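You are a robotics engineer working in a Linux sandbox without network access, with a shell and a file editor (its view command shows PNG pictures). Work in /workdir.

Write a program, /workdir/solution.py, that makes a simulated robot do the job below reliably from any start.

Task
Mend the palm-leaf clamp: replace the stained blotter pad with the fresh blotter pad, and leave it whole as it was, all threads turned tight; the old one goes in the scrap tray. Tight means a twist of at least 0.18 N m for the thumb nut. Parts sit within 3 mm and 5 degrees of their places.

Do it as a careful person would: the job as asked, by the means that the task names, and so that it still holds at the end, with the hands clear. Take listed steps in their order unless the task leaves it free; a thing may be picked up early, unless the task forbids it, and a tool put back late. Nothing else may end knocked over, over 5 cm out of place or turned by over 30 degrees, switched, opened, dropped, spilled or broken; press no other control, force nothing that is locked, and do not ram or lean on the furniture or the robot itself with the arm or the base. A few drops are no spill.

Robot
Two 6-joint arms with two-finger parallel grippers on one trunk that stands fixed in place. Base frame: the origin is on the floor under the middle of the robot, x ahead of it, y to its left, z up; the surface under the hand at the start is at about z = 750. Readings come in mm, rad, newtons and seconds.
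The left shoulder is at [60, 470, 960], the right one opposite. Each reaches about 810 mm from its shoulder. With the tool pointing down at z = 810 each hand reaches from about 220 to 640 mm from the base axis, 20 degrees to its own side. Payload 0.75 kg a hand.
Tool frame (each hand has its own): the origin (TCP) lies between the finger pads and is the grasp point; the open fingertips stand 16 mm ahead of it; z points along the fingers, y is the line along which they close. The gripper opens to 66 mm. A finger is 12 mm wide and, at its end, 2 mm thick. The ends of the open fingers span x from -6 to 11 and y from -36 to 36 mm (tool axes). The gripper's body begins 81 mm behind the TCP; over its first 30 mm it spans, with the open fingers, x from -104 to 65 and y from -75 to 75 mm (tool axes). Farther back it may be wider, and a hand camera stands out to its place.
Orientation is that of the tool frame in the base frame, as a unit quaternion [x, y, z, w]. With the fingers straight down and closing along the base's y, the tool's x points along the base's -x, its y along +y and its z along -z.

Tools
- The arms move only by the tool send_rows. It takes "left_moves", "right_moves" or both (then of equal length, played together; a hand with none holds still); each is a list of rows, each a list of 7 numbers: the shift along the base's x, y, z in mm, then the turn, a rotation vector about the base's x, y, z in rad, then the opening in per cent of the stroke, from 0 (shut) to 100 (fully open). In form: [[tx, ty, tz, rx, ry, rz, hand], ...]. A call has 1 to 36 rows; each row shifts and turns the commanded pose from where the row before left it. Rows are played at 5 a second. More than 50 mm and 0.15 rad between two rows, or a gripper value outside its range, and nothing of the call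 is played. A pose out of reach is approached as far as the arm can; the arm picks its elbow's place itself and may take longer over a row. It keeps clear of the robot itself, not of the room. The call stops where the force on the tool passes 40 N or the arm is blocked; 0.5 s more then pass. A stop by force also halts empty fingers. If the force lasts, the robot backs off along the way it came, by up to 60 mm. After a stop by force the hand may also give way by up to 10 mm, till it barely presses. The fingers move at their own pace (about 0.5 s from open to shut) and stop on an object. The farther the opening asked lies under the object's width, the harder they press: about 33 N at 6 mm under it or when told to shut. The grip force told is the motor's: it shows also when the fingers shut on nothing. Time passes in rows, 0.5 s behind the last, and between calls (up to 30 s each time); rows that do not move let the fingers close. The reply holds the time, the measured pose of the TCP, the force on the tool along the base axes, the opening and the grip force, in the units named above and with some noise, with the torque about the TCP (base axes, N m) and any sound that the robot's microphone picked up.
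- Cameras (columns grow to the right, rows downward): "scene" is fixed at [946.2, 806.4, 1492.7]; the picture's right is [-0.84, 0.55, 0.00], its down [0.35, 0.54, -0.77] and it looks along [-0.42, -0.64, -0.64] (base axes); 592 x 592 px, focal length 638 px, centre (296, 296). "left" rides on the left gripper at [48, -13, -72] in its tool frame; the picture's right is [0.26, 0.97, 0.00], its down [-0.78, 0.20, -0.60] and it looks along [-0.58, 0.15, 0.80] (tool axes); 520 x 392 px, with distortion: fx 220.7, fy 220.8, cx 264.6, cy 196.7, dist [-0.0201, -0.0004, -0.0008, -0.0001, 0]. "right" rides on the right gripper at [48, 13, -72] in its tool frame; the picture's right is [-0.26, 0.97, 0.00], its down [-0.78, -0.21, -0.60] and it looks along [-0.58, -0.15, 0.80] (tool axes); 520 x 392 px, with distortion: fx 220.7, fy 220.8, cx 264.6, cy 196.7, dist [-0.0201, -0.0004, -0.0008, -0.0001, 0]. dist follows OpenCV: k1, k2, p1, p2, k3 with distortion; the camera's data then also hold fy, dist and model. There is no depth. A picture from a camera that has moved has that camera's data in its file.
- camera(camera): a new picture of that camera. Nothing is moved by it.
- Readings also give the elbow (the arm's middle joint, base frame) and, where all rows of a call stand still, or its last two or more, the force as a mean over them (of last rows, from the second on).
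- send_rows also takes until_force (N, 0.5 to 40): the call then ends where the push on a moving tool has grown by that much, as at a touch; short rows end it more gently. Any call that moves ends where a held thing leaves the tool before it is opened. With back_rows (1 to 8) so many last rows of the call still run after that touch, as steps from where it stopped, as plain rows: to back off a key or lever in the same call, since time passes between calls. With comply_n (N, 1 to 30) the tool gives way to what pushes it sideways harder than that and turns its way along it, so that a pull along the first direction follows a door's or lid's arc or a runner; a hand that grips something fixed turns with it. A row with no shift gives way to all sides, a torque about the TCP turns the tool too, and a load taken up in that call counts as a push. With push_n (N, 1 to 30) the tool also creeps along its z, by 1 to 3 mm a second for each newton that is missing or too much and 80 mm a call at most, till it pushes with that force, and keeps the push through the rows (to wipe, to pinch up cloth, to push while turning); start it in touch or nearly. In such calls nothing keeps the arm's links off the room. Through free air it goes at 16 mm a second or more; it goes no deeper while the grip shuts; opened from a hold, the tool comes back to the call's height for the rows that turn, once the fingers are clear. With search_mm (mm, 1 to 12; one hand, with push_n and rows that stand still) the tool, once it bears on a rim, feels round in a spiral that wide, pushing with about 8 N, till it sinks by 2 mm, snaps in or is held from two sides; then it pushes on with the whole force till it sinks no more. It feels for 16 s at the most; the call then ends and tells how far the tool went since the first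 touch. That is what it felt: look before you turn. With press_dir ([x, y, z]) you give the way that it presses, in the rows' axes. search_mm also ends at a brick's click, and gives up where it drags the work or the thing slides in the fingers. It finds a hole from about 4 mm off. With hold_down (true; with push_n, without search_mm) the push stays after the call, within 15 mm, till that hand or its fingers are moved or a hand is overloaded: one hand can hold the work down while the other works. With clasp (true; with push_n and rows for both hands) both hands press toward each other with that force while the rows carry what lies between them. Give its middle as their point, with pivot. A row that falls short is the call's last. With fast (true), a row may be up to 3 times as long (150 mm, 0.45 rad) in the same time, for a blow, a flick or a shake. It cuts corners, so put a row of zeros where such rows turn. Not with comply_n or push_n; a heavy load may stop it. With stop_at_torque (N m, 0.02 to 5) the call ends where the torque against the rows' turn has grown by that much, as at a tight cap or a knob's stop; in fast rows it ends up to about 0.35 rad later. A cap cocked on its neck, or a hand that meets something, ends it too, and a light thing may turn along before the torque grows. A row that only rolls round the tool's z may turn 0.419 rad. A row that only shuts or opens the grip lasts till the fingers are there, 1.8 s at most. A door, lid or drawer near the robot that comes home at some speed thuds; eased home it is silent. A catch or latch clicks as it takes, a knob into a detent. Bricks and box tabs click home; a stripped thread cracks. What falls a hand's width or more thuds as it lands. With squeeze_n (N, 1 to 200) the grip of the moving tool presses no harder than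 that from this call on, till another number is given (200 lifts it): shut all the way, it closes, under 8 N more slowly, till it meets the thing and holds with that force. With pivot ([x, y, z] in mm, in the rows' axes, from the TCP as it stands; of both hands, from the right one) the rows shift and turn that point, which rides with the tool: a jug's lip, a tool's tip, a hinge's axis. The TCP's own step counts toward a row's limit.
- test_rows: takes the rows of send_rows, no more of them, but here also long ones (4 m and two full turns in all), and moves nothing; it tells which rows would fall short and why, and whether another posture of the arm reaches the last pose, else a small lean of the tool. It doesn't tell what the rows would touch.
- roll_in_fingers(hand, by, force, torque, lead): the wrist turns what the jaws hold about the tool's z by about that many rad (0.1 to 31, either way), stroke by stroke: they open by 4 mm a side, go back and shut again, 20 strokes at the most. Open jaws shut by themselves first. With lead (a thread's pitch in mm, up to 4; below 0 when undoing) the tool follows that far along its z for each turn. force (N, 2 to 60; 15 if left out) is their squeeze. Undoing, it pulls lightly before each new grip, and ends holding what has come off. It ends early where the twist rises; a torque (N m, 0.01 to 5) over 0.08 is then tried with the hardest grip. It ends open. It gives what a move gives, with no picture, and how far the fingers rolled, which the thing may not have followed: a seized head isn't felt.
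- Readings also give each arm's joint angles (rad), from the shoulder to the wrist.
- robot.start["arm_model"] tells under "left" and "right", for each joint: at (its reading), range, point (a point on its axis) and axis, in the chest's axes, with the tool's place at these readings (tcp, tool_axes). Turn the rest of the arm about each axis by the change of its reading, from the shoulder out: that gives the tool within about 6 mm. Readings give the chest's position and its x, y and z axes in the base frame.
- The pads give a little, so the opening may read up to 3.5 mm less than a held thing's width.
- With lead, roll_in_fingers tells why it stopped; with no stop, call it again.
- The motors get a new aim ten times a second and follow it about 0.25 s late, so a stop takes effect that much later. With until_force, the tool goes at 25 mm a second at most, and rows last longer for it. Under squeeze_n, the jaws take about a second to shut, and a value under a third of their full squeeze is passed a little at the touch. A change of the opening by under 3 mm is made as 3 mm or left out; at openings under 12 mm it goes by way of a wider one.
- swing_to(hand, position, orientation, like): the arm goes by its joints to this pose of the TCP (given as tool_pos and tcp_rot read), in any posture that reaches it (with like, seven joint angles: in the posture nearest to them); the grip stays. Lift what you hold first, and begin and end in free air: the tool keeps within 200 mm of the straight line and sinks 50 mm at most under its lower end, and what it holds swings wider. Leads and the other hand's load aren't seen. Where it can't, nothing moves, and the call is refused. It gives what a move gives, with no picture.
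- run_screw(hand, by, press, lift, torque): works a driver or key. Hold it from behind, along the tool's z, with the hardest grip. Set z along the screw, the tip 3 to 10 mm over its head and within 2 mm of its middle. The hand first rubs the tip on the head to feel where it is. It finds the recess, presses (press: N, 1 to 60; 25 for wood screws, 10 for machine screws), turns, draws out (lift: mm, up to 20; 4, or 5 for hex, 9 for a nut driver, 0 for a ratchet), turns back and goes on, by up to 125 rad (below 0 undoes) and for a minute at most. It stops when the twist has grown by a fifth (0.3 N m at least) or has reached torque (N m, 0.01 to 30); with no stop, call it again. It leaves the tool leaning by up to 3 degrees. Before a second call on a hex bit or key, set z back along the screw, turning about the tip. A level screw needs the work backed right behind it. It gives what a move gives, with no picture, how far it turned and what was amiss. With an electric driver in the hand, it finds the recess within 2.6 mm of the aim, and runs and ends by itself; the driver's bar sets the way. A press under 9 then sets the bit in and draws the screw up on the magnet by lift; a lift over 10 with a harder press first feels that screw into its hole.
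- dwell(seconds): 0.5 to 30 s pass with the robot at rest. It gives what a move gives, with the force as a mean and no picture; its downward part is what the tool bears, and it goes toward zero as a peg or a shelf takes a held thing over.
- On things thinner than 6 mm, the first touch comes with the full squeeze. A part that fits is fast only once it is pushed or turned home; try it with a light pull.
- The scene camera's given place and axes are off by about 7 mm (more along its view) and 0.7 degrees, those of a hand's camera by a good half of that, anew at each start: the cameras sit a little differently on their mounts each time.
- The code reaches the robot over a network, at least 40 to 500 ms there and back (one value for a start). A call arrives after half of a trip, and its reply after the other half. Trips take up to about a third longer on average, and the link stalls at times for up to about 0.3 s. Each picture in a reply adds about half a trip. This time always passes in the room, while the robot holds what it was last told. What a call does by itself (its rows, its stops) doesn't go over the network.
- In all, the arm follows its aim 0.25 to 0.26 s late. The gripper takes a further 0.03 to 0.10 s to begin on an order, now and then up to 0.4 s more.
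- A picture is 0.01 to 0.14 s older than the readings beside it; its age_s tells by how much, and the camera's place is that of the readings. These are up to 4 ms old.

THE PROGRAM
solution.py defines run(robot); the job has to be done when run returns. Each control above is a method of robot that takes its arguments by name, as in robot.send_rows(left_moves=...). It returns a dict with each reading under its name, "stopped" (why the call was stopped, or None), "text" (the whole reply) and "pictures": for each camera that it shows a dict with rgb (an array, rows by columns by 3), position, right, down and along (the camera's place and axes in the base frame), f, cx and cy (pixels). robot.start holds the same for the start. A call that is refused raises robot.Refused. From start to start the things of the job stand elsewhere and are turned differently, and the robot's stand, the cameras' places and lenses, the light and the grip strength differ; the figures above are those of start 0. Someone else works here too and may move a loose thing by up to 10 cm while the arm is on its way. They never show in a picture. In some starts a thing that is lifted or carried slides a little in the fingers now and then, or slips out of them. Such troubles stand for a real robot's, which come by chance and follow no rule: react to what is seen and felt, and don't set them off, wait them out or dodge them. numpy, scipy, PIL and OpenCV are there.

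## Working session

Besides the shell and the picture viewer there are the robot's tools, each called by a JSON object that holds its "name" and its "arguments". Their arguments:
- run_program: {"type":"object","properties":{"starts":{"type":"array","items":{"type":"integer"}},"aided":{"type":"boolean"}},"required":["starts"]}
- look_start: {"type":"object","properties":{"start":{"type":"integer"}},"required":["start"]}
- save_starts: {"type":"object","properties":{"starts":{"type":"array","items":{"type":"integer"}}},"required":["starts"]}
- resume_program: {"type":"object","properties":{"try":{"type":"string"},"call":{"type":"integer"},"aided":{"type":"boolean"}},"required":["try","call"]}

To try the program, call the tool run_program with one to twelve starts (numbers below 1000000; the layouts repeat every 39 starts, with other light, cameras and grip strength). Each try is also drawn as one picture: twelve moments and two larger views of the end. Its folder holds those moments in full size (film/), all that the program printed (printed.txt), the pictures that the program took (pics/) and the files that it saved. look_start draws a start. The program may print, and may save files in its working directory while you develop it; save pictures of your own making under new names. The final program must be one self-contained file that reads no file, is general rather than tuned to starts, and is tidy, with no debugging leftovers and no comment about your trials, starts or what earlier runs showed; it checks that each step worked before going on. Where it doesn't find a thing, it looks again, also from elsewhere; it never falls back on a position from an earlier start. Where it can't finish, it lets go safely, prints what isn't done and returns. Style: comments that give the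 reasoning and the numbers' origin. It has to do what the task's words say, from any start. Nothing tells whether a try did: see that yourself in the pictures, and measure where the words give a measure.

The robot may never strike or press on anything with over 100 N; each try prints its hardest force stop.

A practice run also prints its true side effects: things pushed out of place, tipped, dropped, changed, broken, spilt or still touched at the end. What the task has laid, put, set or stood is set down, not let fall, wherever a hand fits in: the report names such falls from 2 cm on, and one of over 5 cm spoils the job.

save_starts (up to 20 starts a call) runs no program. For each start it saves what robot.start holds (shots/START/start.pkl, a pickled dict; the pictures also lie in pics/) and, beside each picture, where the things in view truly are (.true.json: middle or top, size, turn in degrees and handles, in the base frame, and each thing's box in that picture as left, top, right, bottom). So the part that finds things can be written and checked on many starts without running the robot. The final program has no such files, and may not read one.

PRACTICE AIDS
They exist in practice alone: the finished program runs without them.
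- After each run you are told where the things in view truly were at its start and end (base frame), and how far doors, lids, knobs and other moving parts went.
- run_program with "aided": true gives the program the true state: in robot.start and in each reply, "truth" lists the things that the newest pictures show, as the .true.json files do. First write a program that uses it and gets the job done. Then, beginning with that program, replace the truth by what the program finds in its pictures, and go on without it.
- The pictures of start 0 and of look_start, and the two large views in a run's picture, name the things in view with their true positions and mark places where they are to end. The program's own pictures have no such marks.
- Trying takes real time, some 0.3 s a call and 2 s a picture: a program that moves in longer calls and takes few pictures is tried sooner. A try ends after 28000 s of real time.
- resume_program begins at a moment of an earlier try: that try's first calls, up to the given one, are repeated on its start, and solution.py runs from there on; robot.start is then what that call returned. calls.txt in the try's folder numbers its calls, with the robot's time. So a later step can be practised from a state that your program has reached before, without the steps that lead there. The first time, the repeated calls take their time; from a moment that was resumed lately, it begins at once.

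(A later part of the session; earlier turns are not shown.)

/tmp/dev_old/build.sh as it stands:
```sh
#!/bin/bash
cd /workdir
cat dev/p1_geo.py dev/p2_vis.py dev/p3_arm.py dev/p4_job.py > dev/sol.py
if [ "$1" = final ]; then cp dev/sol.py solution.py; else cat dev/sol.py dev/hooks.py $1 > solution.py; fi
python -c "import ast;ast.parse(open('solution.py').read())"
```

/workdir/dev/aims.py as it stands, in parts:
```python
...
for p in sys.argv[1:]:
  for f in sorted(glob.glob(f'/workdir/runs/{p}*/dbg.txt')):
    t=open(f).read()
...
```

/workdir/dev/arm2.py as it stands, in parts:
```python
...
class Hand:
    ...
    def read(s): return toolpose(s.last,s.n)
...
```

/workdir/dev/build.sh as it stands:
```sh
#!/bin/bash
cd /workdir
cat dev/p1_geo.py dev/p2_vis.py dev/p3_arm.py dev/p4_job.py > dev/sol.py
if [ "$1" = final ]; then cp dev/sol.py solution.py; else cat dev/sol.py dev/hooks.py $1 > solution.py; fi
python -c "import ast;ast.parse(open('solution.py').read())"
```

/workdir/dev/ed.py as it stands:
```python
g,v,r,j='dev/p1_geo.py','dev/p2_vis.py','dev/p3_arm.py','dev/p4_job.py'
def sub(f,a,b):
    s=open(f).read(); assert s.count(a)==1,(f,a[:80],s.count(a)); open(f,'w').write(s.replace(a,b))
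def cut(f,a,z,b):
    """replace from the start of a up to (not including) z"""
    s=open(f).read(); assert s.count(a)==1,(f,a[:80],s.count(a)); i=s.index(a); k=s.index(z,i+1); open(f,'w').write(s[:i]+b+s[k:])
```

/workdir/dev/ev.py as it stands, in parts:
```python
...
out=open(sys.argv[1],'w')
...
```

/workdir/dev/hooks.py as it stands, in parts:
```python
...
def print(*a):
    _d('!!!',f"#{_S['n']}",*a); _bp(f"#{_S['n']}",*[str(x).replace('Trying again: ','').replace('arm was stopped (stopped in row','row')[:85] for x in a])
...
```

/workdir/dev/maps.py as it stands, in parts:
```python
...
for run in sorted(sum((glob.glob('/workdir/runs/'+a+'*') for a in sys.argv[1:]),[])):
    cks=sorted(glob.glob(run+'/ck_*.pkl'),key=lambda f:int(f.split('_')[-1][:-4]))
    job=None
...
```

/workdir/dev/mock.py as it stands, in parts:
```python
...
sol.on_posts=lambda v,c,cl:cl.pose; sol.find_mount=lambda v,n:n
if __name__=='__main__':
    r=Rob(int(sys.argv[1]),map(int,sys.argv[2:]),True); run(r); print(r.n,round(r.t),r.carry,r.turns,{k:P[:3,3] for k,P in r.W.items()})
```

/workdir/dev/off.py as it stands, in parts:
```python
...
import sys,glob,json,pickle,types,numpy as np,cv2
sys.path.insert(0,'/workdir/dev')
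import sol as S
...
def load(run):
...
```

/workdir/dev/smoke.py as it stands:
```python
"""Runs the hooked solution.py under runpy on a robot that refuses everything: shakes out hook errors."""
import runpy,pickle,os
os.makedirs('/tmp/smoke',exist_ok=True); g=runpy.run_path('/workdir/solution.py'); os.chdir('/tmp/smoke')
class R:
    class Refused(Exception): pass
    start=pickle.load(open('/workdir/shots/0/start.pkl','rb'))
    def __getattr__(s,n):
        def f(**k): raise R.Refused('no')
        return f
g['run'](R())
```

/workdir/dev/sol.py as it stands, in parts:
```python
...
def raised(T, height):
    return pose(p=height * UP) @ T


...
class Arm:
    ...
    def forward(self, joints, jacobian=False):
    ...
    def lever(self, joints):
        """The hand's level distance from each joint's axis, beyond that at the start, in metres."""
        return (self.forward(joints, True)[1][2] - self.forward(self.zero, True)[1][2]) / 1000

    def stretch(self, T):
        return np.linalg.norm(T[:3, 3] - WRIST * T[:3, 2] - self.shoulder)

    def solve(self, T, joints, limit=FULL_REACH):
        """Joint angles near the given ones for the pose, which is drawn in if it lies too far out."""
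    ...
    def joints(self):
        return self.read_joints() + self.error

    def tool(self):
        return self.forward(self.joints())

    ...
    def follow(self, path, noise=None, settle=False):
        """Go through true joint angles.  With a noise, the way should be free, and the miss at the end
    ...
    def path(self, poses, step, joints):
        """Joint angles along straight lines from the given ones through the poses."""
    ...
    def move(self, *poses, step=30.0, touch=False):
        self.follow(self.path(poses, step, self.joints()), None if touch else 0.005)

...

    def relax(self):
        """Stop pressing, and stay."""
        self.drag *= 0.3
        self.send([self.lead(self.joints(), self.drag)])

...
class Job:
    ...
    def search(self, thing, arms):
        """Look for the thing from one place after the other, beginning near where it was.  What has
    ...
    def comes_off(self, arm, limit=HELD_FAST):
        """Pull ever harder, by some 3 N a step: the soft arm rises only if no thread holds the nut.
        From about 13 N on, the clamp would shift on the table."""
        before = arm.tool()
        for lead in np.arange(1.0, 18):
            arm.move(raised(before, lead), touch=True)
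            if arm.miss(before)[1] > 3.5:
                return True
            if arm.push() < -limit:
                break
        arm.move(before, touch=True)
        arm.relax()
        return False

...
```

```bash
cd /workdir && cat > dev/pulls.py <<'E'
"""pulls.py PREFIX..: each pull test step by step: rise/side/Fz"""
import sys,glob,re,pickle,numpy as np
sys.path.insert(0,'/workdir/dev')
import sol as S, types
def pulls(prefixes):
  for p in prefixes:
    for f in sorted(glob.glob(f'/workdir/runs/{p}*/dbg.txt')):
        lines=open(f).read().split('\n'); lag={e['n']:e for e in pickle.load(open(f.replace('dbg.txt','lag.pkl'),'rb'))}
        ck=sorted(glob.glob(f.replace('dbg.txt','ck_*.pkl')),key=lambda s:int(s.split('_')[-1][:-4]))[1]
        job=pickle.load(open(ck,'rb'))[0]
        for i,l in enumerate(lines):
            if not l.startswith('     pull'): continue
            ns=[];k=i-1
            while 'move*' in lines[k]: ns.insert(0,int(re.search(r'#(\d+)',lines[k])[1])); k-=1
            free='True' in l
            if not free: ns=ns[:-1]
            E=[lag[n] for n in ns]; arm=job.arms[E[0]['arm']=='right']
            yield f.split('/')[-2][-4:],free,arm,E
if __name__=='__main__':
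    rows=[]
    for name,free,arm,E in pulls(sys.argv[1:]):
        T0,J=arm.forward(E[0]['start'],True); out=np.r_[T0[:2,3]-arm.shoulder[:2],0]; out/=np.linalg.norm(out)
        s=' '.join(f"{d[2]:.1f}/{d@out:.1f}/{-e['F'][2]:.0f}" for e in E for d in [arm.forward(e['end'])[:3,3]-T0[:3,3]])
        rows.append((free,int(arm.stretch(T0)),f"{name} {s}"))
    for r in sorted(rows): print('FREE' if r[0] else 'held',r[1],r[2])
E
python dev/pulls.py 043 049 | cut -c1-150
```

```text
held 440 2372 0.1/-0.5/12
held 468 2350 0.2/-0.3/8 0.3/-0.3/15
held 475 2369 -0.0/-0.1/4 0.2/-0.2/12
held 475 5060 0.1/-0.0/7 0.2/-1.3/14
held 495 5031 0.0/-0.1/8 0.2/-1.0/10
held 504 2343 0.0/0.0/3 0.0/0.1/11
held 504 5032 0.0/0.1/9
held 510 2345 -0.1/-0.1/9
held 511 2358 0.0/-0.1/6 0.0/-0.2/11
held 517 2362 0.0/-0.1/1 0.1/-0.1/7 0.2/-0.3/11
held 521 2372 0.1/-0.1/9 0.1/-0.1/15
held 521 5053 -0.0/-0.1/10
held 523 5042 -0.1/0.1/9 -0.1/0.1/12
held 524 2351 0.1/-0.1/4 0.1/-0.2/11
held 531 5045 0.1/-0.2/11
held 532 2378 0.0/-0.5/17
held 535 2349 0.3/-0.4/12
held 535 5043 -0.1/-0.2/11
held 537 2356 0.0/-0.1/8 0.0/-0.7/12
held 545 5033 -0.0/-0.1/11
held 546 2342 0.0/0.0/1 0.3/-0.4/14
held 551 5060 0.0/-0.1/7 0.1/-0.1/9 0.2/-1.2/14
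held 552 2369 0.2/-0.3/9
held 553 2356 0.1/-0.1/3 0.2/-0.2/6 0.2/-0.2/8 0.2/-0.3/11
held 558 5043 -0.0/-0.1/4 0.1/-0.1/11
held 559 2350 0.0/0.1/2 0.0/0.0/5 0.0/-0.1/8 -0.0/-0.2/5 0.2/-2.4/14
held 574 5053 -0.1/-0.1/1 -0.2/-0.1/2 -0.3/-0.3/1 0.0/-0.8/12
held 575 2342 -0.0/-0.1/4 -0.0/-0.1/2 0.1/-0.1/9 0.1/-0.1/10
held 576 5033 -0.0/-0.1/4 0.2/-0.4/11
held 577 5033 -0.0/0.1/0 -0.1/0.1/3 0.0/-0.0/5 -0.0/-0.1/4 -0.1/-1.3/12
held 578 2343 0.0/-0.1/1 0.3/-0.5/17
held 579 2345 -0.1/-0.1/3 -0.3/-1.2/7 -0.3/-1.0/11
held 579 2358 -0.0/-0.1/2 -0.1/-0.1/10
held 579 5045 -0.1/0.1/-1 -0.0/0.1/0 0.1/0.1/0 0.1/-0.9/7 0.1/-2.6/2 0.4/-2.9/7 0.2/-2.6/3 0.3/-2.9/10
held 580 5032 0.0/0.1/-0 0.0/0.0/-0 0.0/-0.1/2 0.4/-3.0/10
held 581 2349 0.2/0.3/-2 0.4/0.1/4 0.4/0.1/3 0.5/-2.2/13
held 581 2351 0.1/0.0/5 0.1/-0.1/4 0.0/-0.1/2 0.0/-0.1/1 0.2/-0.6/14
held 581 2362 -0.0/-0.0/4 0.1/-0.1/6 0.3/0.0/5 0.2/0.0/7 0.2/0.0/8 0.7/-1.0/16
held 581 2378 0.1/-0.1/5 0.1/-0.2/1 0.3/-0.4/11
held 581 5042 0.0/-0.1/-0 0.1/-0.1/4 0.2/-2.1/15
held 582 5031 0.1/-0.1/4 0.1/-0.1/6 0.0/-0.9/15
held 584 5042 0.0/-0.1/5 0.1/-0.1/9 -0.1/-0.1/-2 -0.1/-0.2/-2 0.3/-1.9/13
FREE 439 2372 1.5/0.1/5 2.9/-0.7/6 2.7/0.2/2 3.9/-0.9/6
FREE 469 2350 0.8/-0.5/4 1.0/-0.1/3 2.0/0.2/4 3.9/-1.8/6
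FREE 475 5060 0.9/-0.1/7 1.2/-0.1/6 1.9/-0.3/7 2.5/-1.4/6 4.1/-1.3/7
FREE 476 2369 0.7/-0.3/3 1.7/-0.3/5 2.1/-0.1/3 2.6/-0.2/2 2.9/-1.0/6 3.8/-2.1/7
FREE 495 5031 0.7/-0.1/4 1.1/-0.1/4 1.5/-0.1/5 1.9/-0.7/7 3.4/-0.3/6 4.1/-0.3/5
FREE 503 2343 0.8/-0.2/1 1.3/-0.1/3 1.7/0.2/4 2.2/-0.1/5 3.2/-0.2/5 4.1/-0.7/5
FREE 505 5032 0.1/-0.1/4 1.3/-0.9/5 2.6/0.1/5 2.1/-0.5/4 4.0/-0.5/6
FREE 510 2358 0.4/-0.3/8 0.9/-0.1/7 2.5/-0.6/5 2.9/-0.7/6 3.8/-1.2/6
FREE 510 2358 0.7/0.3/4 1.0/0.3/3 2.0/-0.7/6 2.5/-0.6/3 2.7/0.0/2 3.0/-0.3/3 3.7/-1.4/5
FREE 511 2345 0.1/-0.4/3 0.7/-0.5/4 1.7/-0.4/6 2.3/-0.8/6 3.2/-0.8/5 3.7/-1.2/6
FREE 518 2362 0.5/0.4/1 1.3/0.2/4 1.6/-0.6/5 2.0/-0.5/5 2.6/-0.5/4 2.7/-0.5/5 4.9/-0.5/5
FREE 518 5053 0.1/-0.8/5 1.5/-0.8/5 3.1/0.7/5 3.4/0.1/4 3.6/0.1/4
FREE 519 2362 0.3/-0.4/5 1.8/-0.4/5 2.3/-0.4/5 2.2/-0.1/5 2.6/-0.1/5 3.8/-1.8/5
FREE 521 2372 0.5/0.1/3 1.1/-0.0/3 1.9/-0.6/5 2.4/-0.6/5 3.0/-1.6/6 3.4/-1.5/6 6.0/-0.6/5
FREE 523 5042 0.1/0.0/2 0.5/-0.0/3 1.3/0.1/6 1.7/-0.0/5 2.2/-0.8/6 3.0/-0.5/5 3.3/-0.9/5 4.3/-1.2/6
FREE 524 2351 0.1/-0.5/4 2.8/0.3/5 2.6/1.3/2 2.1/-1.8/4 7.0/1.9/5
FREE 532 5045 0.4/-0.7/5 0.9/-0.6/5 2.5/-1.0/5 2.9/-0.6/4 3.4/-0.9/5 4.2/-1.1/5
FREE 534 2378 0.5/-0.1/2 3.2/-0.4/4 3.4/0.8/3 3.1/-0.1/2 3.5/-1.1/4
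FREE 536 2349 0.2/-0.2/2 1.5/0.5/2 1.2/-0.7/3 3.2/-0.9/6 5.0/0.1/4
FREE 536 2356 -0.2/-0.3/3 0.4/-1.3/5 0.9/-1.1/6 1.3/-0.9/6 2.9/-0.9/7 4.4/-0.4/4
FREE 536 2356 0.3/-0.7/3 2.1/-0.3/3 0.8/-0.3/2 1.4/-0.6/5 3.0/-0.6/6 3.3/-0.4/2 3.8/-1.0/1
FREE 536 5043 0.1/-0.1/4 0.5/-0.6/4 0.8/-0.6/4 1.5/-0.6/5 1.9/-0.6/5 2.5/-1.1/6 3.1/-0.9/5 3.6/-1.1/6
FREE 546 2342 0.1/-0.2/4 0.7/-0.5/4 1.8/-0.1/6 2.2/-0.1/5 2.8/-0.3/5 3.2/-0.7/5 4.8/-0.3/6
FREE 546 5033 0.1/0.0/3 0.5/-0.4/5 2.1/0.4/5 2.6/-0.2/5 3.2/-0.5/6 4.2/-0.4/4
FREE 550 5060 0.9/-0.1/1 1.2/-0.1/2 1.5/0.1/3 1.9/0.1/3 2.2/-1.1/5 4.8/-0.2/6
FREE 553 2356 2.7/1.4/1 1.7/1.8/2 2.2/1.5/6 2.9/-0.8/4 3.9/-0.0/4
FREE 553 2369 1.9/0.4/0 2.0/0.6/1 2.1/0.2/4 3.3/-0.8/4 3.6/-0.6/4
FREE 554 2356 2.4/-0.5/4 1.2/0.4/1 0.6/-0.7/4 5.0/-0.3/5
FREE 557 5043 0.0/-0.5/4 2.1/-0.4/5 2.5/-0.2/2 1.5/-0.4/2 1.9/-0.4/5 4.6/-1.4/5
FREE 559 2350 1.1/-0.8/4 1.5/-0.2/3 1.6/-0.1/3 4.0/-1.2/5
FREE 576 2343 0.3/0.4/-2 0.4/0.1/-0 2.9/0.1/2 2.7/0.4/1 3.6/-0.9/6
FREE 576 5031 1.7/0.0/-0 1.5/0.2/1 1.7/-1.4/4 3.7/-1.0/4
FREE 577 2349 3.1/0.8/1 0.0/0.5/-0 0.9/0.0/5 4.1/-0.6/5
FREE 578 2342 1.2/0.2/1 1.2/-0.1/2 1.7/-0.5/6 4.1/-0.2/5
FREE 578 2342 2.1/0.4/2 2.1/0.1/2 2.2/0.1/2 3.8/-0.1/4
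FREE 578 2362 2.3/0.3/2 0.5/0.2/-0 0.5/0.1/2 1.3/0.1/5 3.8/0.0/3
FREE 578 2378 1.4/0.2/2 -0.1/0.3/2 0.1/0.3/3 0.1/-0.1/3 1.6/-0.1/5 2.2/-1.3/3 3.9/-0.7/5
FREE 578 5033 0.6/-0.1/-1 1.3/-0.2/0 1.8/-0.6/3 3.8/0.1/5
FREE 579 2342 -0.0/-0.2/2 1.0/-0.5/3 3.4/0.0/4 3.7/0.0/2
FREE 579 2342 1.3/-0.2/-0 0.8/-0.2/-0 0.9/-0.3/1 1.1/-0.4/4 4.2/-0.4/5
FREE 579 2342 2.6/0.3/2 2.4/0.9/3 2.7/0.4/5 3.0/0.4/3 3.0/0.0/2 5.5/0.4/4
FREE 579 2358 0.3/-0.1/1 -0.1/-1.1/3 0.9/-1.4/5 3.0/-0.4/5 4.5/0.5/5
FREE 579 5045 0.5/-0.1/0 0.2/-0.2/1 4.1/-0.8/4
FREE 580 2342 0.2/-0.7/3 0.4/0.3/2 1.4/-1.4/5 3.0/-0.8/5 5.0/-0.3/4
FREE 580 2342 1.5/0.3/2 2.6/0.7/2 1.6/0.7/2 2.6/-0.5/5 3.0/-0.3/2 3.2/-0.3/2 4.1/-1.0/5
FREE 580 2362 0.0/-1.4/2 2.3/0.1/3 1.9/0.2/-0 1.9/0.2/2 2.8/-0.7/4 3.9/-0.4/4
FREE 581 2358 -0.0/0.1/-0 -0.1/0.1/-1 -0.1/-0.1/1 -0.1/-0.1/-0 1.4/-0.3/1 2.9/-1.0/4 6.8/-0.1/3
FREE 581 5032 2.3/0.0/2 2.3/0.1/-1 2.3/-0.5/3 3.4/0.3/2 2.2/0.1/3 2.4/-1.3/5 4.3/-0.8/5
FREE 581 5042 1.3/0.5/-0 -0.5/-0.1/-0 6.6/0.6/3
FREE 581 5053 -0.0/-0.0/3 0.2/-0.4/4 0.8/-0.8/4 3.4/-0.3/4 3.6/-0.3/2
FREE 582 2345 3.2/0.7/1 0.8/0.2/-1 3.2/0.2/4 3.4/-0.1/2 3.6/-0.0/1
FREE 583 2351 2.2/0.0/1 1.8/0.5/-1 -0.2/-0.2/3 3.9/-0.4/1
```

```bash
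cd /workdir && cat > /tmp/k.py <<'E'
import sys; sys.path.insert(0,'/workdir/dev')
from pulls import *
np.set_printoptions(precision=2,suppress=True,linewidth=200)
rows=[]
for name,free,arm,E in pulls(['043','049']):
    if free: continue
    T0,J=arm.forward(E[0]['start'],True); out=np.r_[T0[:2,3]-arm.shoulder[:2],0]; out/=np.linalg.norm(out); tan=np.cross([0,0,1],out)
    w=J[:3]@J[2]; w/=w[2]
    e=E[-1]; d=arm.forward(e['end'])[:3,3]-T0[:3,3]
    dev=(e['cmd']-e['end'])*1000; dev0=(E[0]['cmd']-E[0]['end'])*1000
    rate=np.linalg.solve(J,[0,0,1,0,0,0])*1000
    rows.append((int(arm.stretch(T0)),f"{name} n={len(E)} w_out={w@out:.2f} w_tan={w@tan:.2f} shift out={d@out:.1f} tan={d@tan:.1f} F={-e['F'][2]:.0f} Jz={J[2][1:4].round()} Jr={(out@J[:3])[1:4].round()} rate={rate[1:4]} dev={dev.round()} drag={e['drag'].round(1)}"))
for r in sorted(rows): print(*r)
E
python /tmp/k.py | cut -c1-250
```

```text
440 2372 n=1 w_out=0.53 w_tan=-0.00 shift out=-0.5 tan=0.0 F=12 Jz=[-423. -254.   -2.] Jr=[ -96. -351.   -2.] rate=[-1.65 -1.13  0.02] dev=[ -0. -29. -16.   1.   7.  -1.] drag=[-0.  -0.8 -0.6 -0.   1.  -1. ]
468 2350 n=2 w_out=0.48 w_tan=-0.01 shift out=-0.3 tan=-0.1 F=15 Jz=[-458. -267.  -13.] Jr=[ -99. -337.  -12.] rate=[-1.54 -1.11  0.11] dev=[  1. -37. -15.  -2.   3.   1.] drag=[ 0.8 -1.  -1.   0.1  1.  -0.1]
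475 2369 n=2 w_out=0.47 w_tan=0.00 shift out=-0.2 tan=-0.0 F=12 Jz=[-466. -272.    2.] Jr=[ -96. -332.    2.] rate=[-1.48 -1.16 -0.02] dev=[ -1. -36. -14.  -2.   7.   4.] drag=[-0.9 -1.  -0.9 -0.   1.   1. ]
475 5060 n=2 w_out=0.46 w_tan=0.00 shift out=-1.3 tan=-0.3 F=14 Jz=[-465. -270.    3.] Jr=[ -96. -331.    3.] rate=[-1.48 -1.17 -0.02] dev=[  0. -33. -15.  -1.   2.   6.] drag=[ 0. -1. -1. -0.  1.  0.]
495 5031 n=2 w_out=0.43 w_tan=0.00 shift out=-1.0 tan=-1.0 F=10 Jz=[-487. -278.    0.] Jr=[ -97. -320.    0.] rate=[-1.39 -1.19 -0.  ] dev=[ -1. -34. -15.  -3.   1.   5.] drag=[-0.1 -1.  -1.  -0.   1.   0.9]
504 2343 n=2 w_out=0.42 w_tan=0.00 shift out=0.1 tan=-0.1 F=11 Jz=[-495. -280.    1.] Jr=[ -95. -313.    1.] rate=[-1.33 -1.23 -0.  ] dev=[ -1. -37. -15.   5.   8.  -1.] drag=[ 0.7 -1.  -1.   0.9  1.  -0.6]
504 5032 n=1 w_out=0.42 w_tan=0.00 shift out=0.1 tan=0.1 F=9 Jz=[-495. -278.    1.] Jr=[ -98. -314.    0.] rate=[-1.35 -1.2  -0.  ] dev=[  1. -30. -10.  -0.   5.  -1.] drag=[ 0.  -0.7 -0.6  0.   1.  -1. ]
510 2345 n=1 w_out=0.41 w_tan=-0.00 shift out=-0.1 tan=-0.1 F=9 Jz=[-487. -264.  -14.] Jr=[ -99. -309.  -11.] rate=[-1.33 -1.19  0.06] dev=[ -0. -32. -12.  -0.   7.  -2.] drag=[-0.  -0.7 -0.6  0.   1.  -1. ]
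511 2358 n=2 w_out=0.41 w_tan=-0.00 shift out=-0.2 tan=-0.1 F=11 Jz=[-494. -272.   -8.] Jr=[ -98. -308.   -6.] rate=[-1.31 -1.22  0.04] dev=[  0. -35. -19.   1.   8.  -5.] drag=[ 0.9 -0.8 -1.  -0.   1.  -1. ]
517 2362 n=3 w_out=0.41 w_tan=-0.00 shift out=-0.3 tan=0.2 F=11 Jz=[-506. -278.    2.] Jr=[-101. -305.    2.] rate=[-1.3  -1.21 -0.01] dev=[  2. -36. -17.  -1.   9.   4.] drag=[ 0.5 -1.  -1.   0.7  1.  -0.1]
521 2372 n=2 w_out=0.39 w_tan=-0.00 shift out=-0.1 tan=-0.1 F=15 Jz=[-508. -279.   -2.] Jr=[ -96. -300.   -2.] rate=[-1.25 -1.28  0.01] dev=[ -1. -36. -17.  -0.   8.   6.] drag=[-0.1 -1.  -1.   0.   1.   1. ]
521 5053 n=1 w_out=0.40 w_tan=-0.00 shift out=-0.1 tan=0.1 F=10 Jz=[-510. -281.    1.] Jr=[ -97. -301.    1.] rate=[-1.25 -1.27 -0.01] dev=[ -1. -30. -11.  -1.   5.  -2.] drag=[-0.  -0.6 -0.7  0.   1.   1. ]
523 5042 n=2 w_out=0.39 w_tan=0.00 shift out=0.1 tan=0.2 F=12 Jz=[-508. -278.    6.] Jr=[ -96. -297.    5.] rate=[-1.23 -1.31 -0.03] dev=[  2. -36. -16.  -4.  10.   7.] drag=[ 0.5 -1.  -1.  -0.9  1.   0.8]
524 2351 n=2 w_out=0.39 w_tan=0.00 shift out=-0.2 tan=-0.1 F=11 Jz=[-509. -278.    6.] Jr=[ -96. -297.    4.] rate=[-1.23 -1.3  -0.03] dev=[  0. -38. -16.  -1.   7.   0.] drag=[-0. -1. -1.  0.  1. -0.]
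531 5045 n=1 w_out=0.38 w_tan=-0.00 shift out=-0.2 tan=-0.3 F=11 Jz=[-527. -290.   -1.] Jr=[ -98. -292.   -1.] rate=[-1.2  -1.31  0.01] dev=[ -1. -30. -12.  -2.   4.  -1.] drag=[-0.  -0.6 -0.7 -0.   1.  -1. ]
532 2378 n=1 w_out=0.37 w_tan=-0.00 shift out=-0.5 tan=-0.2 F=17 Jz=[-525. -290.   -4.] Jr=[ -94. -289.   -3.] rate=[-1.17 -1.37  0.02] dev=[  1. -35. -10.   0.   3.  -1.] drag=[-0.  -1.   0.3 -0.   0.3 -1. ]
535 2349 n=1 w_out=0.37 w_tan=0.00 shift out=-0.4 tan=0.0 F=12 Jz=[-535. -297.    6.] Jr=[ -95. -287.    4.] rate=[-1.16 -1.37 -0.03] dev=[ -0. -30. -15.  -1.   5.  -3.] drag=[ 0.  -0.6 -0.7 -0.   1.  -1. ]
535 5043 n=1 w_out=0.37 w_tan=0.00 shift out=-0.2 tan=-0.4 F=11 Jz=[-523. -284.    1.] Jr=[ -97. -288.    1.] rate=[-1.16 -1.36 -0.  ] dev=[ -0. -32. -10.  -0.   2.  -7.] drag=[-0.  -0.6 -0.7  0.   1.  -1. ]
537 2356 n=2 w_out=0.37 w_tan=-0.00 shift out=-0.7 tan=-0.7 F=12 Jz=[-523. -283.   -3.] Jr=[ -97. -286.   -2.] rate=[-1.15 -1.37  0.01] dev=[ -1. -34. -15.  -1.   6.  -2.] drag=[ 0.  -1.  -0.6 -0.1  1.   0.1]
545 5033 n=1 w_out=0.36 w_tan=0.00 shift out=-0.1 tan=-0.1 F=11 Jz=[-536. -288.    2.] Jr=[ -99. -279.    2.] rate=[-1.11 -1.4  -0.01] dev=[ -1. -29. -17.  -2.   7.   2.] drag=[ 0.  -0.5 -0.7  0.   1.  -1. ]
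546 2342 n=2 w_out=0.36 w_tan=0.00 shift out=-0.4 tan=-0.3 F=14 Jz=[-536. -289.    4.] Jr=[ -97. -277.    2.] rate=[-1.09 -1.44 -0.01] dev=[ -0. -32. -16.  -1.   5.   2.] drag=[-0.  -0.6 -1.   0.   1.   1. ]
551 5060 n=3 w_out=0.35 w_tan=0.00 shift out=-1.2 tan=-1.0 F=14 Jz=[-542. -292.    4.] Jr=[ -96. -272.    2.] rate=[-1.04 -1.5  -0.01] dev=[  0. -37. -16.  -1.  -0.   5.] drag=[-0.  -1.  -1.   0.2  1.   0.9]
552 2369 n=1 w_out=0.35 w_tan=0.00 shift out=-0.3 tan=0.0 F=9 Jz=[-545. -294.    2.] Jr=[ -96. -271.    2.] rate=[-1.04 -1.5  -0.01] dev=[  1. -34. -11.  -0.   2.  -3.] drag=[-0.  -1.   0.2 -0.   0.3 -1. ]
553 2356 n=4 w_out=0.34 w_tan=-0.00 shift out=-0.3 tan=0.2 F=11 Jz=[-541. -289.   22.] Jr=[ -95. -268.   13.] rate=[-1.02 -1.52 -0.07] dev=[ -2. -35. -19.   2.  11.  -6.] drag=[-0.2 -1.  -1.  -0.   1.  -1. ]
558 5043 n=2 w_out=0.34 w_tan=0.00 shift out=-0.1 tan=0.2 F=11 Jz=[-548. -292.   -5.] Jr=[ -98. -265.   -3.] rate=[-1.   -1.55  0.02] dev=[ -4. -35.  -7.   6.   6. -12.] drag=[-1.  -1.  -0.4  0.6  1.  -1. ]
559 2350 n=5 w_out=0.34 w_tan=-0.00 shift out=-2.4 tan=-2.9 F=14 Jz=[-551. -294.  -15.] Jr=[ -98. -263.   -9.] rate=[-0.99 -1.56  0.05] dev=[ -5. -41. -26.  -0.   8.   2.] drag=[-0.4 -1.  -1.   1.   1.   1. ]
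574 5053 n=4 w_out=0.31 w_tan=-0.00 shift out=-0.8 tan=-1.0 F=12 Jz=[-554. -285.   -6.] Jr=[ -97. -243.   -3.] rate=[-0.8  -1.85  0.01] dev=[ -4. -37.  -7.  -3.  -1.  -5.] drag=[-1.  -1.  -0.5 -0.2  1.   1. ]
575 2342 n=4 w_out=0.30 w_tan=0.01 shift out=-0.1 tan=-0.1 F=10 Jz=[-607. -336.   49.] Jr=[ -93. -234.   22.] rate=[-0.84 -1.77 -0.24] dev=[ -2. -40. -22.  -0.  11.   4.] drag=[-1.  -1.  -1.   0.3  1.   1. ]
576 5033 n=2 w_out=0.30 w_tan=0.01 shift out=-0.4 tan=-0.2 F=11 Jz=[-606. -334.   46.] Jr=[ -95. -234.   21.] rate=[-0.83 -1.78 -0.22] dev=[ -1. -29. -17.   1.   7.   5.] drag=[-0.6 -0.1 -1.  -0.6  1.   1. ]
577 5033 n=5 w_out=0.30 w_tan=-0.01 shift out=-1.3 tan=-1.4 F=12 Jz=[-611. -338.  -40.] Jr=[ -97. -234.  -18.] rate=[-0.82 -1.8   0.2 ] dev=[  1. -45. -15.  -7.   1.   5.] drag=[ 0.7 -1.  -1.  -0.2  1.  -1. ]
578 2343 n=2 w_out=0.31 w_tan=0.00 shift out=-0.5 tan=-0.9 F=17 Jz=[-578. -306.    9.] Jr=[ -97. -238.    4.] rate=[-0.74 -1.95 -0.02] dev=[ -4. -39. -13.   2.  -1.  -0.] drag=[-1.  -1.  -1.   1.   1.  -0.9]
579 2345 n=3 w_out=0.31 w_tan=0.00 shift out=-1.0 tan=-2.0 F=11 Jz=[-583. -309.    9.] Jr=[-101. -237.    4.] rate=[-0.74 -1.94 -0.02] dev=[ -8. -38. -23.   5.   7.   4.] drag=[-1. -1. -1.  1.  1.  1.]
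579 2358 n=2 w_out=0.31 w_tan=0.00 shift out=-0.1 tan=-0.1 F=10 Jz=[-579. -306.    4.] Jr=[ -98. -237.    2.] rate=[-0.73 -1.96 -0.01] dev=[ -2. -36. -15.   4.   6.   1.] drag=[-1.  -0.8 -1.   0.9  1.   0.7]
579 5045 n=8 w_out=0.30 w_tan=0.01 shift out=-2.9 tan=-3.2 F=10 Jz=[-616. -341.   40.] Jr=[ -98. -232.   18.] rate=[-0.81 -1.8  -0.21] dev=[ -8. -45. -24.   6.  -2.   1.] drag=[-1.  -1.  -1.   1.  -0.5 -0.4]
580 5032 n=4 w_out=0.30 w_tan=0.00 shift out=-3.0 tan=-2.8 F=10 Jz=[-579. -306.    7.] Jr=[ -98. -234.    3.] rate=[-0.69 -2.02 -0.02] dev=[ -7. -41. -19.   3.  -4.   2.] drag=[-1.  -1.  -1.   0.9  1.   1. ]
581 2349 n=4 w_out=0.28 w_tan=0.00 shift out=-2.2 tan=-2.3 F=13 Jz=[-615. -340.   41.] Jr=[ -90. -224.   17.] rate=[-0.68 -2.05 -0.2 ] dev=[ -5. -42. -15.   5.  -5.   3.] drag=[-0.7 -1.  -0.2 -0.4  1.   1. ]
581 2351 n=5 w_out=0.29 w_tan=0.00 shift out=-0.6 tan=-0.5 F=14 Jz=[-581. -307.   21.] Jr=[ -94. -229.    9.] rate=[-0.63 -2.13 -0.04] dev=[ -3. -42. -13.   1.   2.   9.] drag=[-1.  -1.  -0.4  1.   1.   1. ]
581 2362 n=6 w_out=0.30 w_tan=-0.00 shift out=-1.0 tan=-1.7 F=16 Jz=[-558. -284.   -5.] Jr=[ -96. -232.   -3.] rate=[-0.67 -2.07  0.  ] dev=[ -5. -41.  -6.   1.  -5.  -0.] drag=[-0.5 -1.  -1.   0.3  1.   0.3]
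581 2378 n=3 w_out=0.29 w_tan=0.01 shift out=-0.4 tan=-0.0 F=11 Jz=[-614. -339.   41.] Jr=[ -92. -226.   17.] rate=[-0.71 -1.99 -0.2 ] dev=[ -2. -34. -28.  -0.  14.   4.] drag=[-0.4 -1.  -0.5 -0.6  1.   1. ]
581 5042 n=3 w_out=0.29 w_tan=0.00 shift out=-2.1 tan=-1.8 F=15 Jz=[-578. -304.   20.] Jr=[ -94. -230.    9.] rate=[-0.64 -2.13 -0.04] dev=[ -3. -40. -14.   1.  -6.   3.] drag=[-0.6 -1.  -1.   0.1  1.   1. ]
582 5031 n=3 w_out=0.29 w_tan=0.00 shift out=-0.9 tan=-0.6 F=15 Jz=[-586. -312.   11.] Jr=[ -93. -228.    5.] rate=[-0.61 -2.18 -0.03] dev=[ -4. -41. -11.   2.  -4.   2.] drag=[-1.  -1.  -1.   0.8  1.   1. ]
584 5042 n=5 w_out=0.29 w_tan=-0.00 shift out=-1.9 tan=-1.5 F=13 Jz=[-580. -303.   -4.] Jr=[ -95. -226.   -2.] rate=[-0.57 -2.24  0.01] dev=[ -1. -39. -19.   2.  -1.  -2.] drag=[ 0.5 -1.  -1.   1.   1.  -0.8]
```

```bash
cd /workdir && cat > /tmp/k2.py <<'E'
import sys; sys.path.insert(0,'/workdir/dev')
from pulls import *
np.set_printoptions(precision=2,suppress=True,linewidth=200)
X=[];Y=[];Z=[]
for name,free,arm,E in pulls(['036','039','041','043','049']):
    if free or len(E)<2: continue
    T0,J=arm.forward(E[0]['start'],True); out=np.r_[T0[:2,3]-arm.shoulder[:2],0]; out/=np.linalg.norm(out)
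    for a,b in zip(E,E[1:]):
        dd=(b['cmd']-b['end'])-(a['cmd']-a['end']); dF=np.array(b['F'])-a['F']
        X.append(dd); Y.append([(J[:3,1]-J[:3,4])@dF/1000,(J[:3,2]-J[:3,4])@dF/1000]); Z.append([dF[2],dF@out])
X,Y,Z=map(np.array,(X,Y,Z)); print(len(X))
for k,n in enumerate(('t2-t4','t3-t4')):
    c,res,*_=np.linalg.lstsq(X[:,[1,2,4]],Y[:,k],rcond=None); print(n,c,np.std(Y[:,k]),np.std(Y[:,k]-X[:,[1,2,4]]@c))
print(np.c_[X[:25,[1,2,4]]*1000,Y[:25],Z[:25]])
E
python /tmp/k2.py
```

```text
164
t2-t4 [-231.7  -185.15  -24.56] 1.7020616731317726 1.1476362931310813
t3-t4 [ -76.38 -237.09 -142.16] 1.7825165795836477 1.4843246061868776
[[-11.21   4.3   -2.62   3.53   2.52  -7.5   -7.48]
 [-10.78   1.13  -0.06   2.36   0.17  -2.1   11.66]
 [ -0.9  -10.73   5.97   1.04   0.01  -1.1    4.3 ]
 [-17.56  -1.26   2.3    4.19   0.39  -6.3   11.1 ]
 [ -1.25  -1.07   2.46   1.08   0.58  -2.2    0.21]
 [-22.3   11.63  -6.87   2.34  -2.14   2.9   38.19]
 [ 11.09 -25.08  22.01   1.9    2.57  -6.6  -17.88]
 [ -2.94   2.92   3.64   2.09   1.4   -4.3   -3.45]
 [-24.81   6.63  -1.5    4.62   2.06  -7.4    3.98]
 [  6.91  -7.67  14.99   0.65  -0.89   1.3   13.58]
 [  1.06 -17.38  -9.52   1.16   3.81  -8.4  -35.41]
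 [-13.87  -0.09  -0.21   3.77   2.15  -7.2   -0.8 ]
 [ -8.68   0.21  -5.38   2.1   -0.13  -2.1    9.41]
 [-23.13   3.93  -0.51   4.66   0.28  -3.7   24.75]
 [  0.55  -0.44   4.61   1.16   1.53  -3.9  -10.6 ]
 [-14.1   -2.75   3.3    4.27   1.38  -7.3    6.04]
 [-19.74  -1.18   0.55   4.83   0.51  -4.4   23.46]
 [ -3.3   -0.29   1.99   1.46   1.78  -4.6  -12.01]
 [-17.05  11.64  -5.22   1.96  -2.13   1.5   26.5 ]
 [ -0.27  -2.88   3.2    1.15   0.8   -2.4   -1.52]
 [ -1.96   0.23   0.13   0.89   0.46  -1.6    0.12]
 [  1.14  -5.91   7.7   -1.98  -2.18   5.4    9.36]
 [ -0.04 -11.11  10.34   4.29   4.34 -11.1  -17.01]
 [-17.89   0.48   4.04   3.21   0.2   -4.1   10.47]
 [  0.15  -7.11   5.22   1.83   1.81  -4.6   -5.38]]
```

```bash
cd /workdir && python - <<'E'
import sys; sys.path.insert(0,'dev')
from ed import *
sub(r,'''    def relax(self):
''','''    def pull(self, joints, lead):
        """Lead the hand upward from these joint angles, each joint by as much as its lever.  As the joints are
        about equally stiff, that pulls straight up; a straight way would also pull toward the shoulder."""
        levers = self.forward(joints, True)[1][2]
        self.follow([joints + lead * levers / (levers @ levers)])

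    def relax(self):
''')
sub(j,'''        before = arm.tool()
        for lead in np.arange(1.0, 18):
            arm.move(raised(before, lead), touch=True)
''','''        before, joints = arm.tool(), arm.joints()
        for lead in np.arange(1.0, 18):
            arm.pull(joints, lead)
''')
E
dev/build.sh && (timeout 200 python dev/smoke.py 2>&1 | tail -n 1); timeout 500 python dev/mock.py 2 2>&1 | tail -n 1 | cut -c1-200
```

```text
END None
667 1280 853 {'left nut': np.float64(-0.2826601852923128), 'right nut': np.float64(-0.30315954302693643)} {'clamp': array([510., 115., 750.]), 'fresh pad': array([509.9, 115.3, 788. ]), 'scrap tray': 
```

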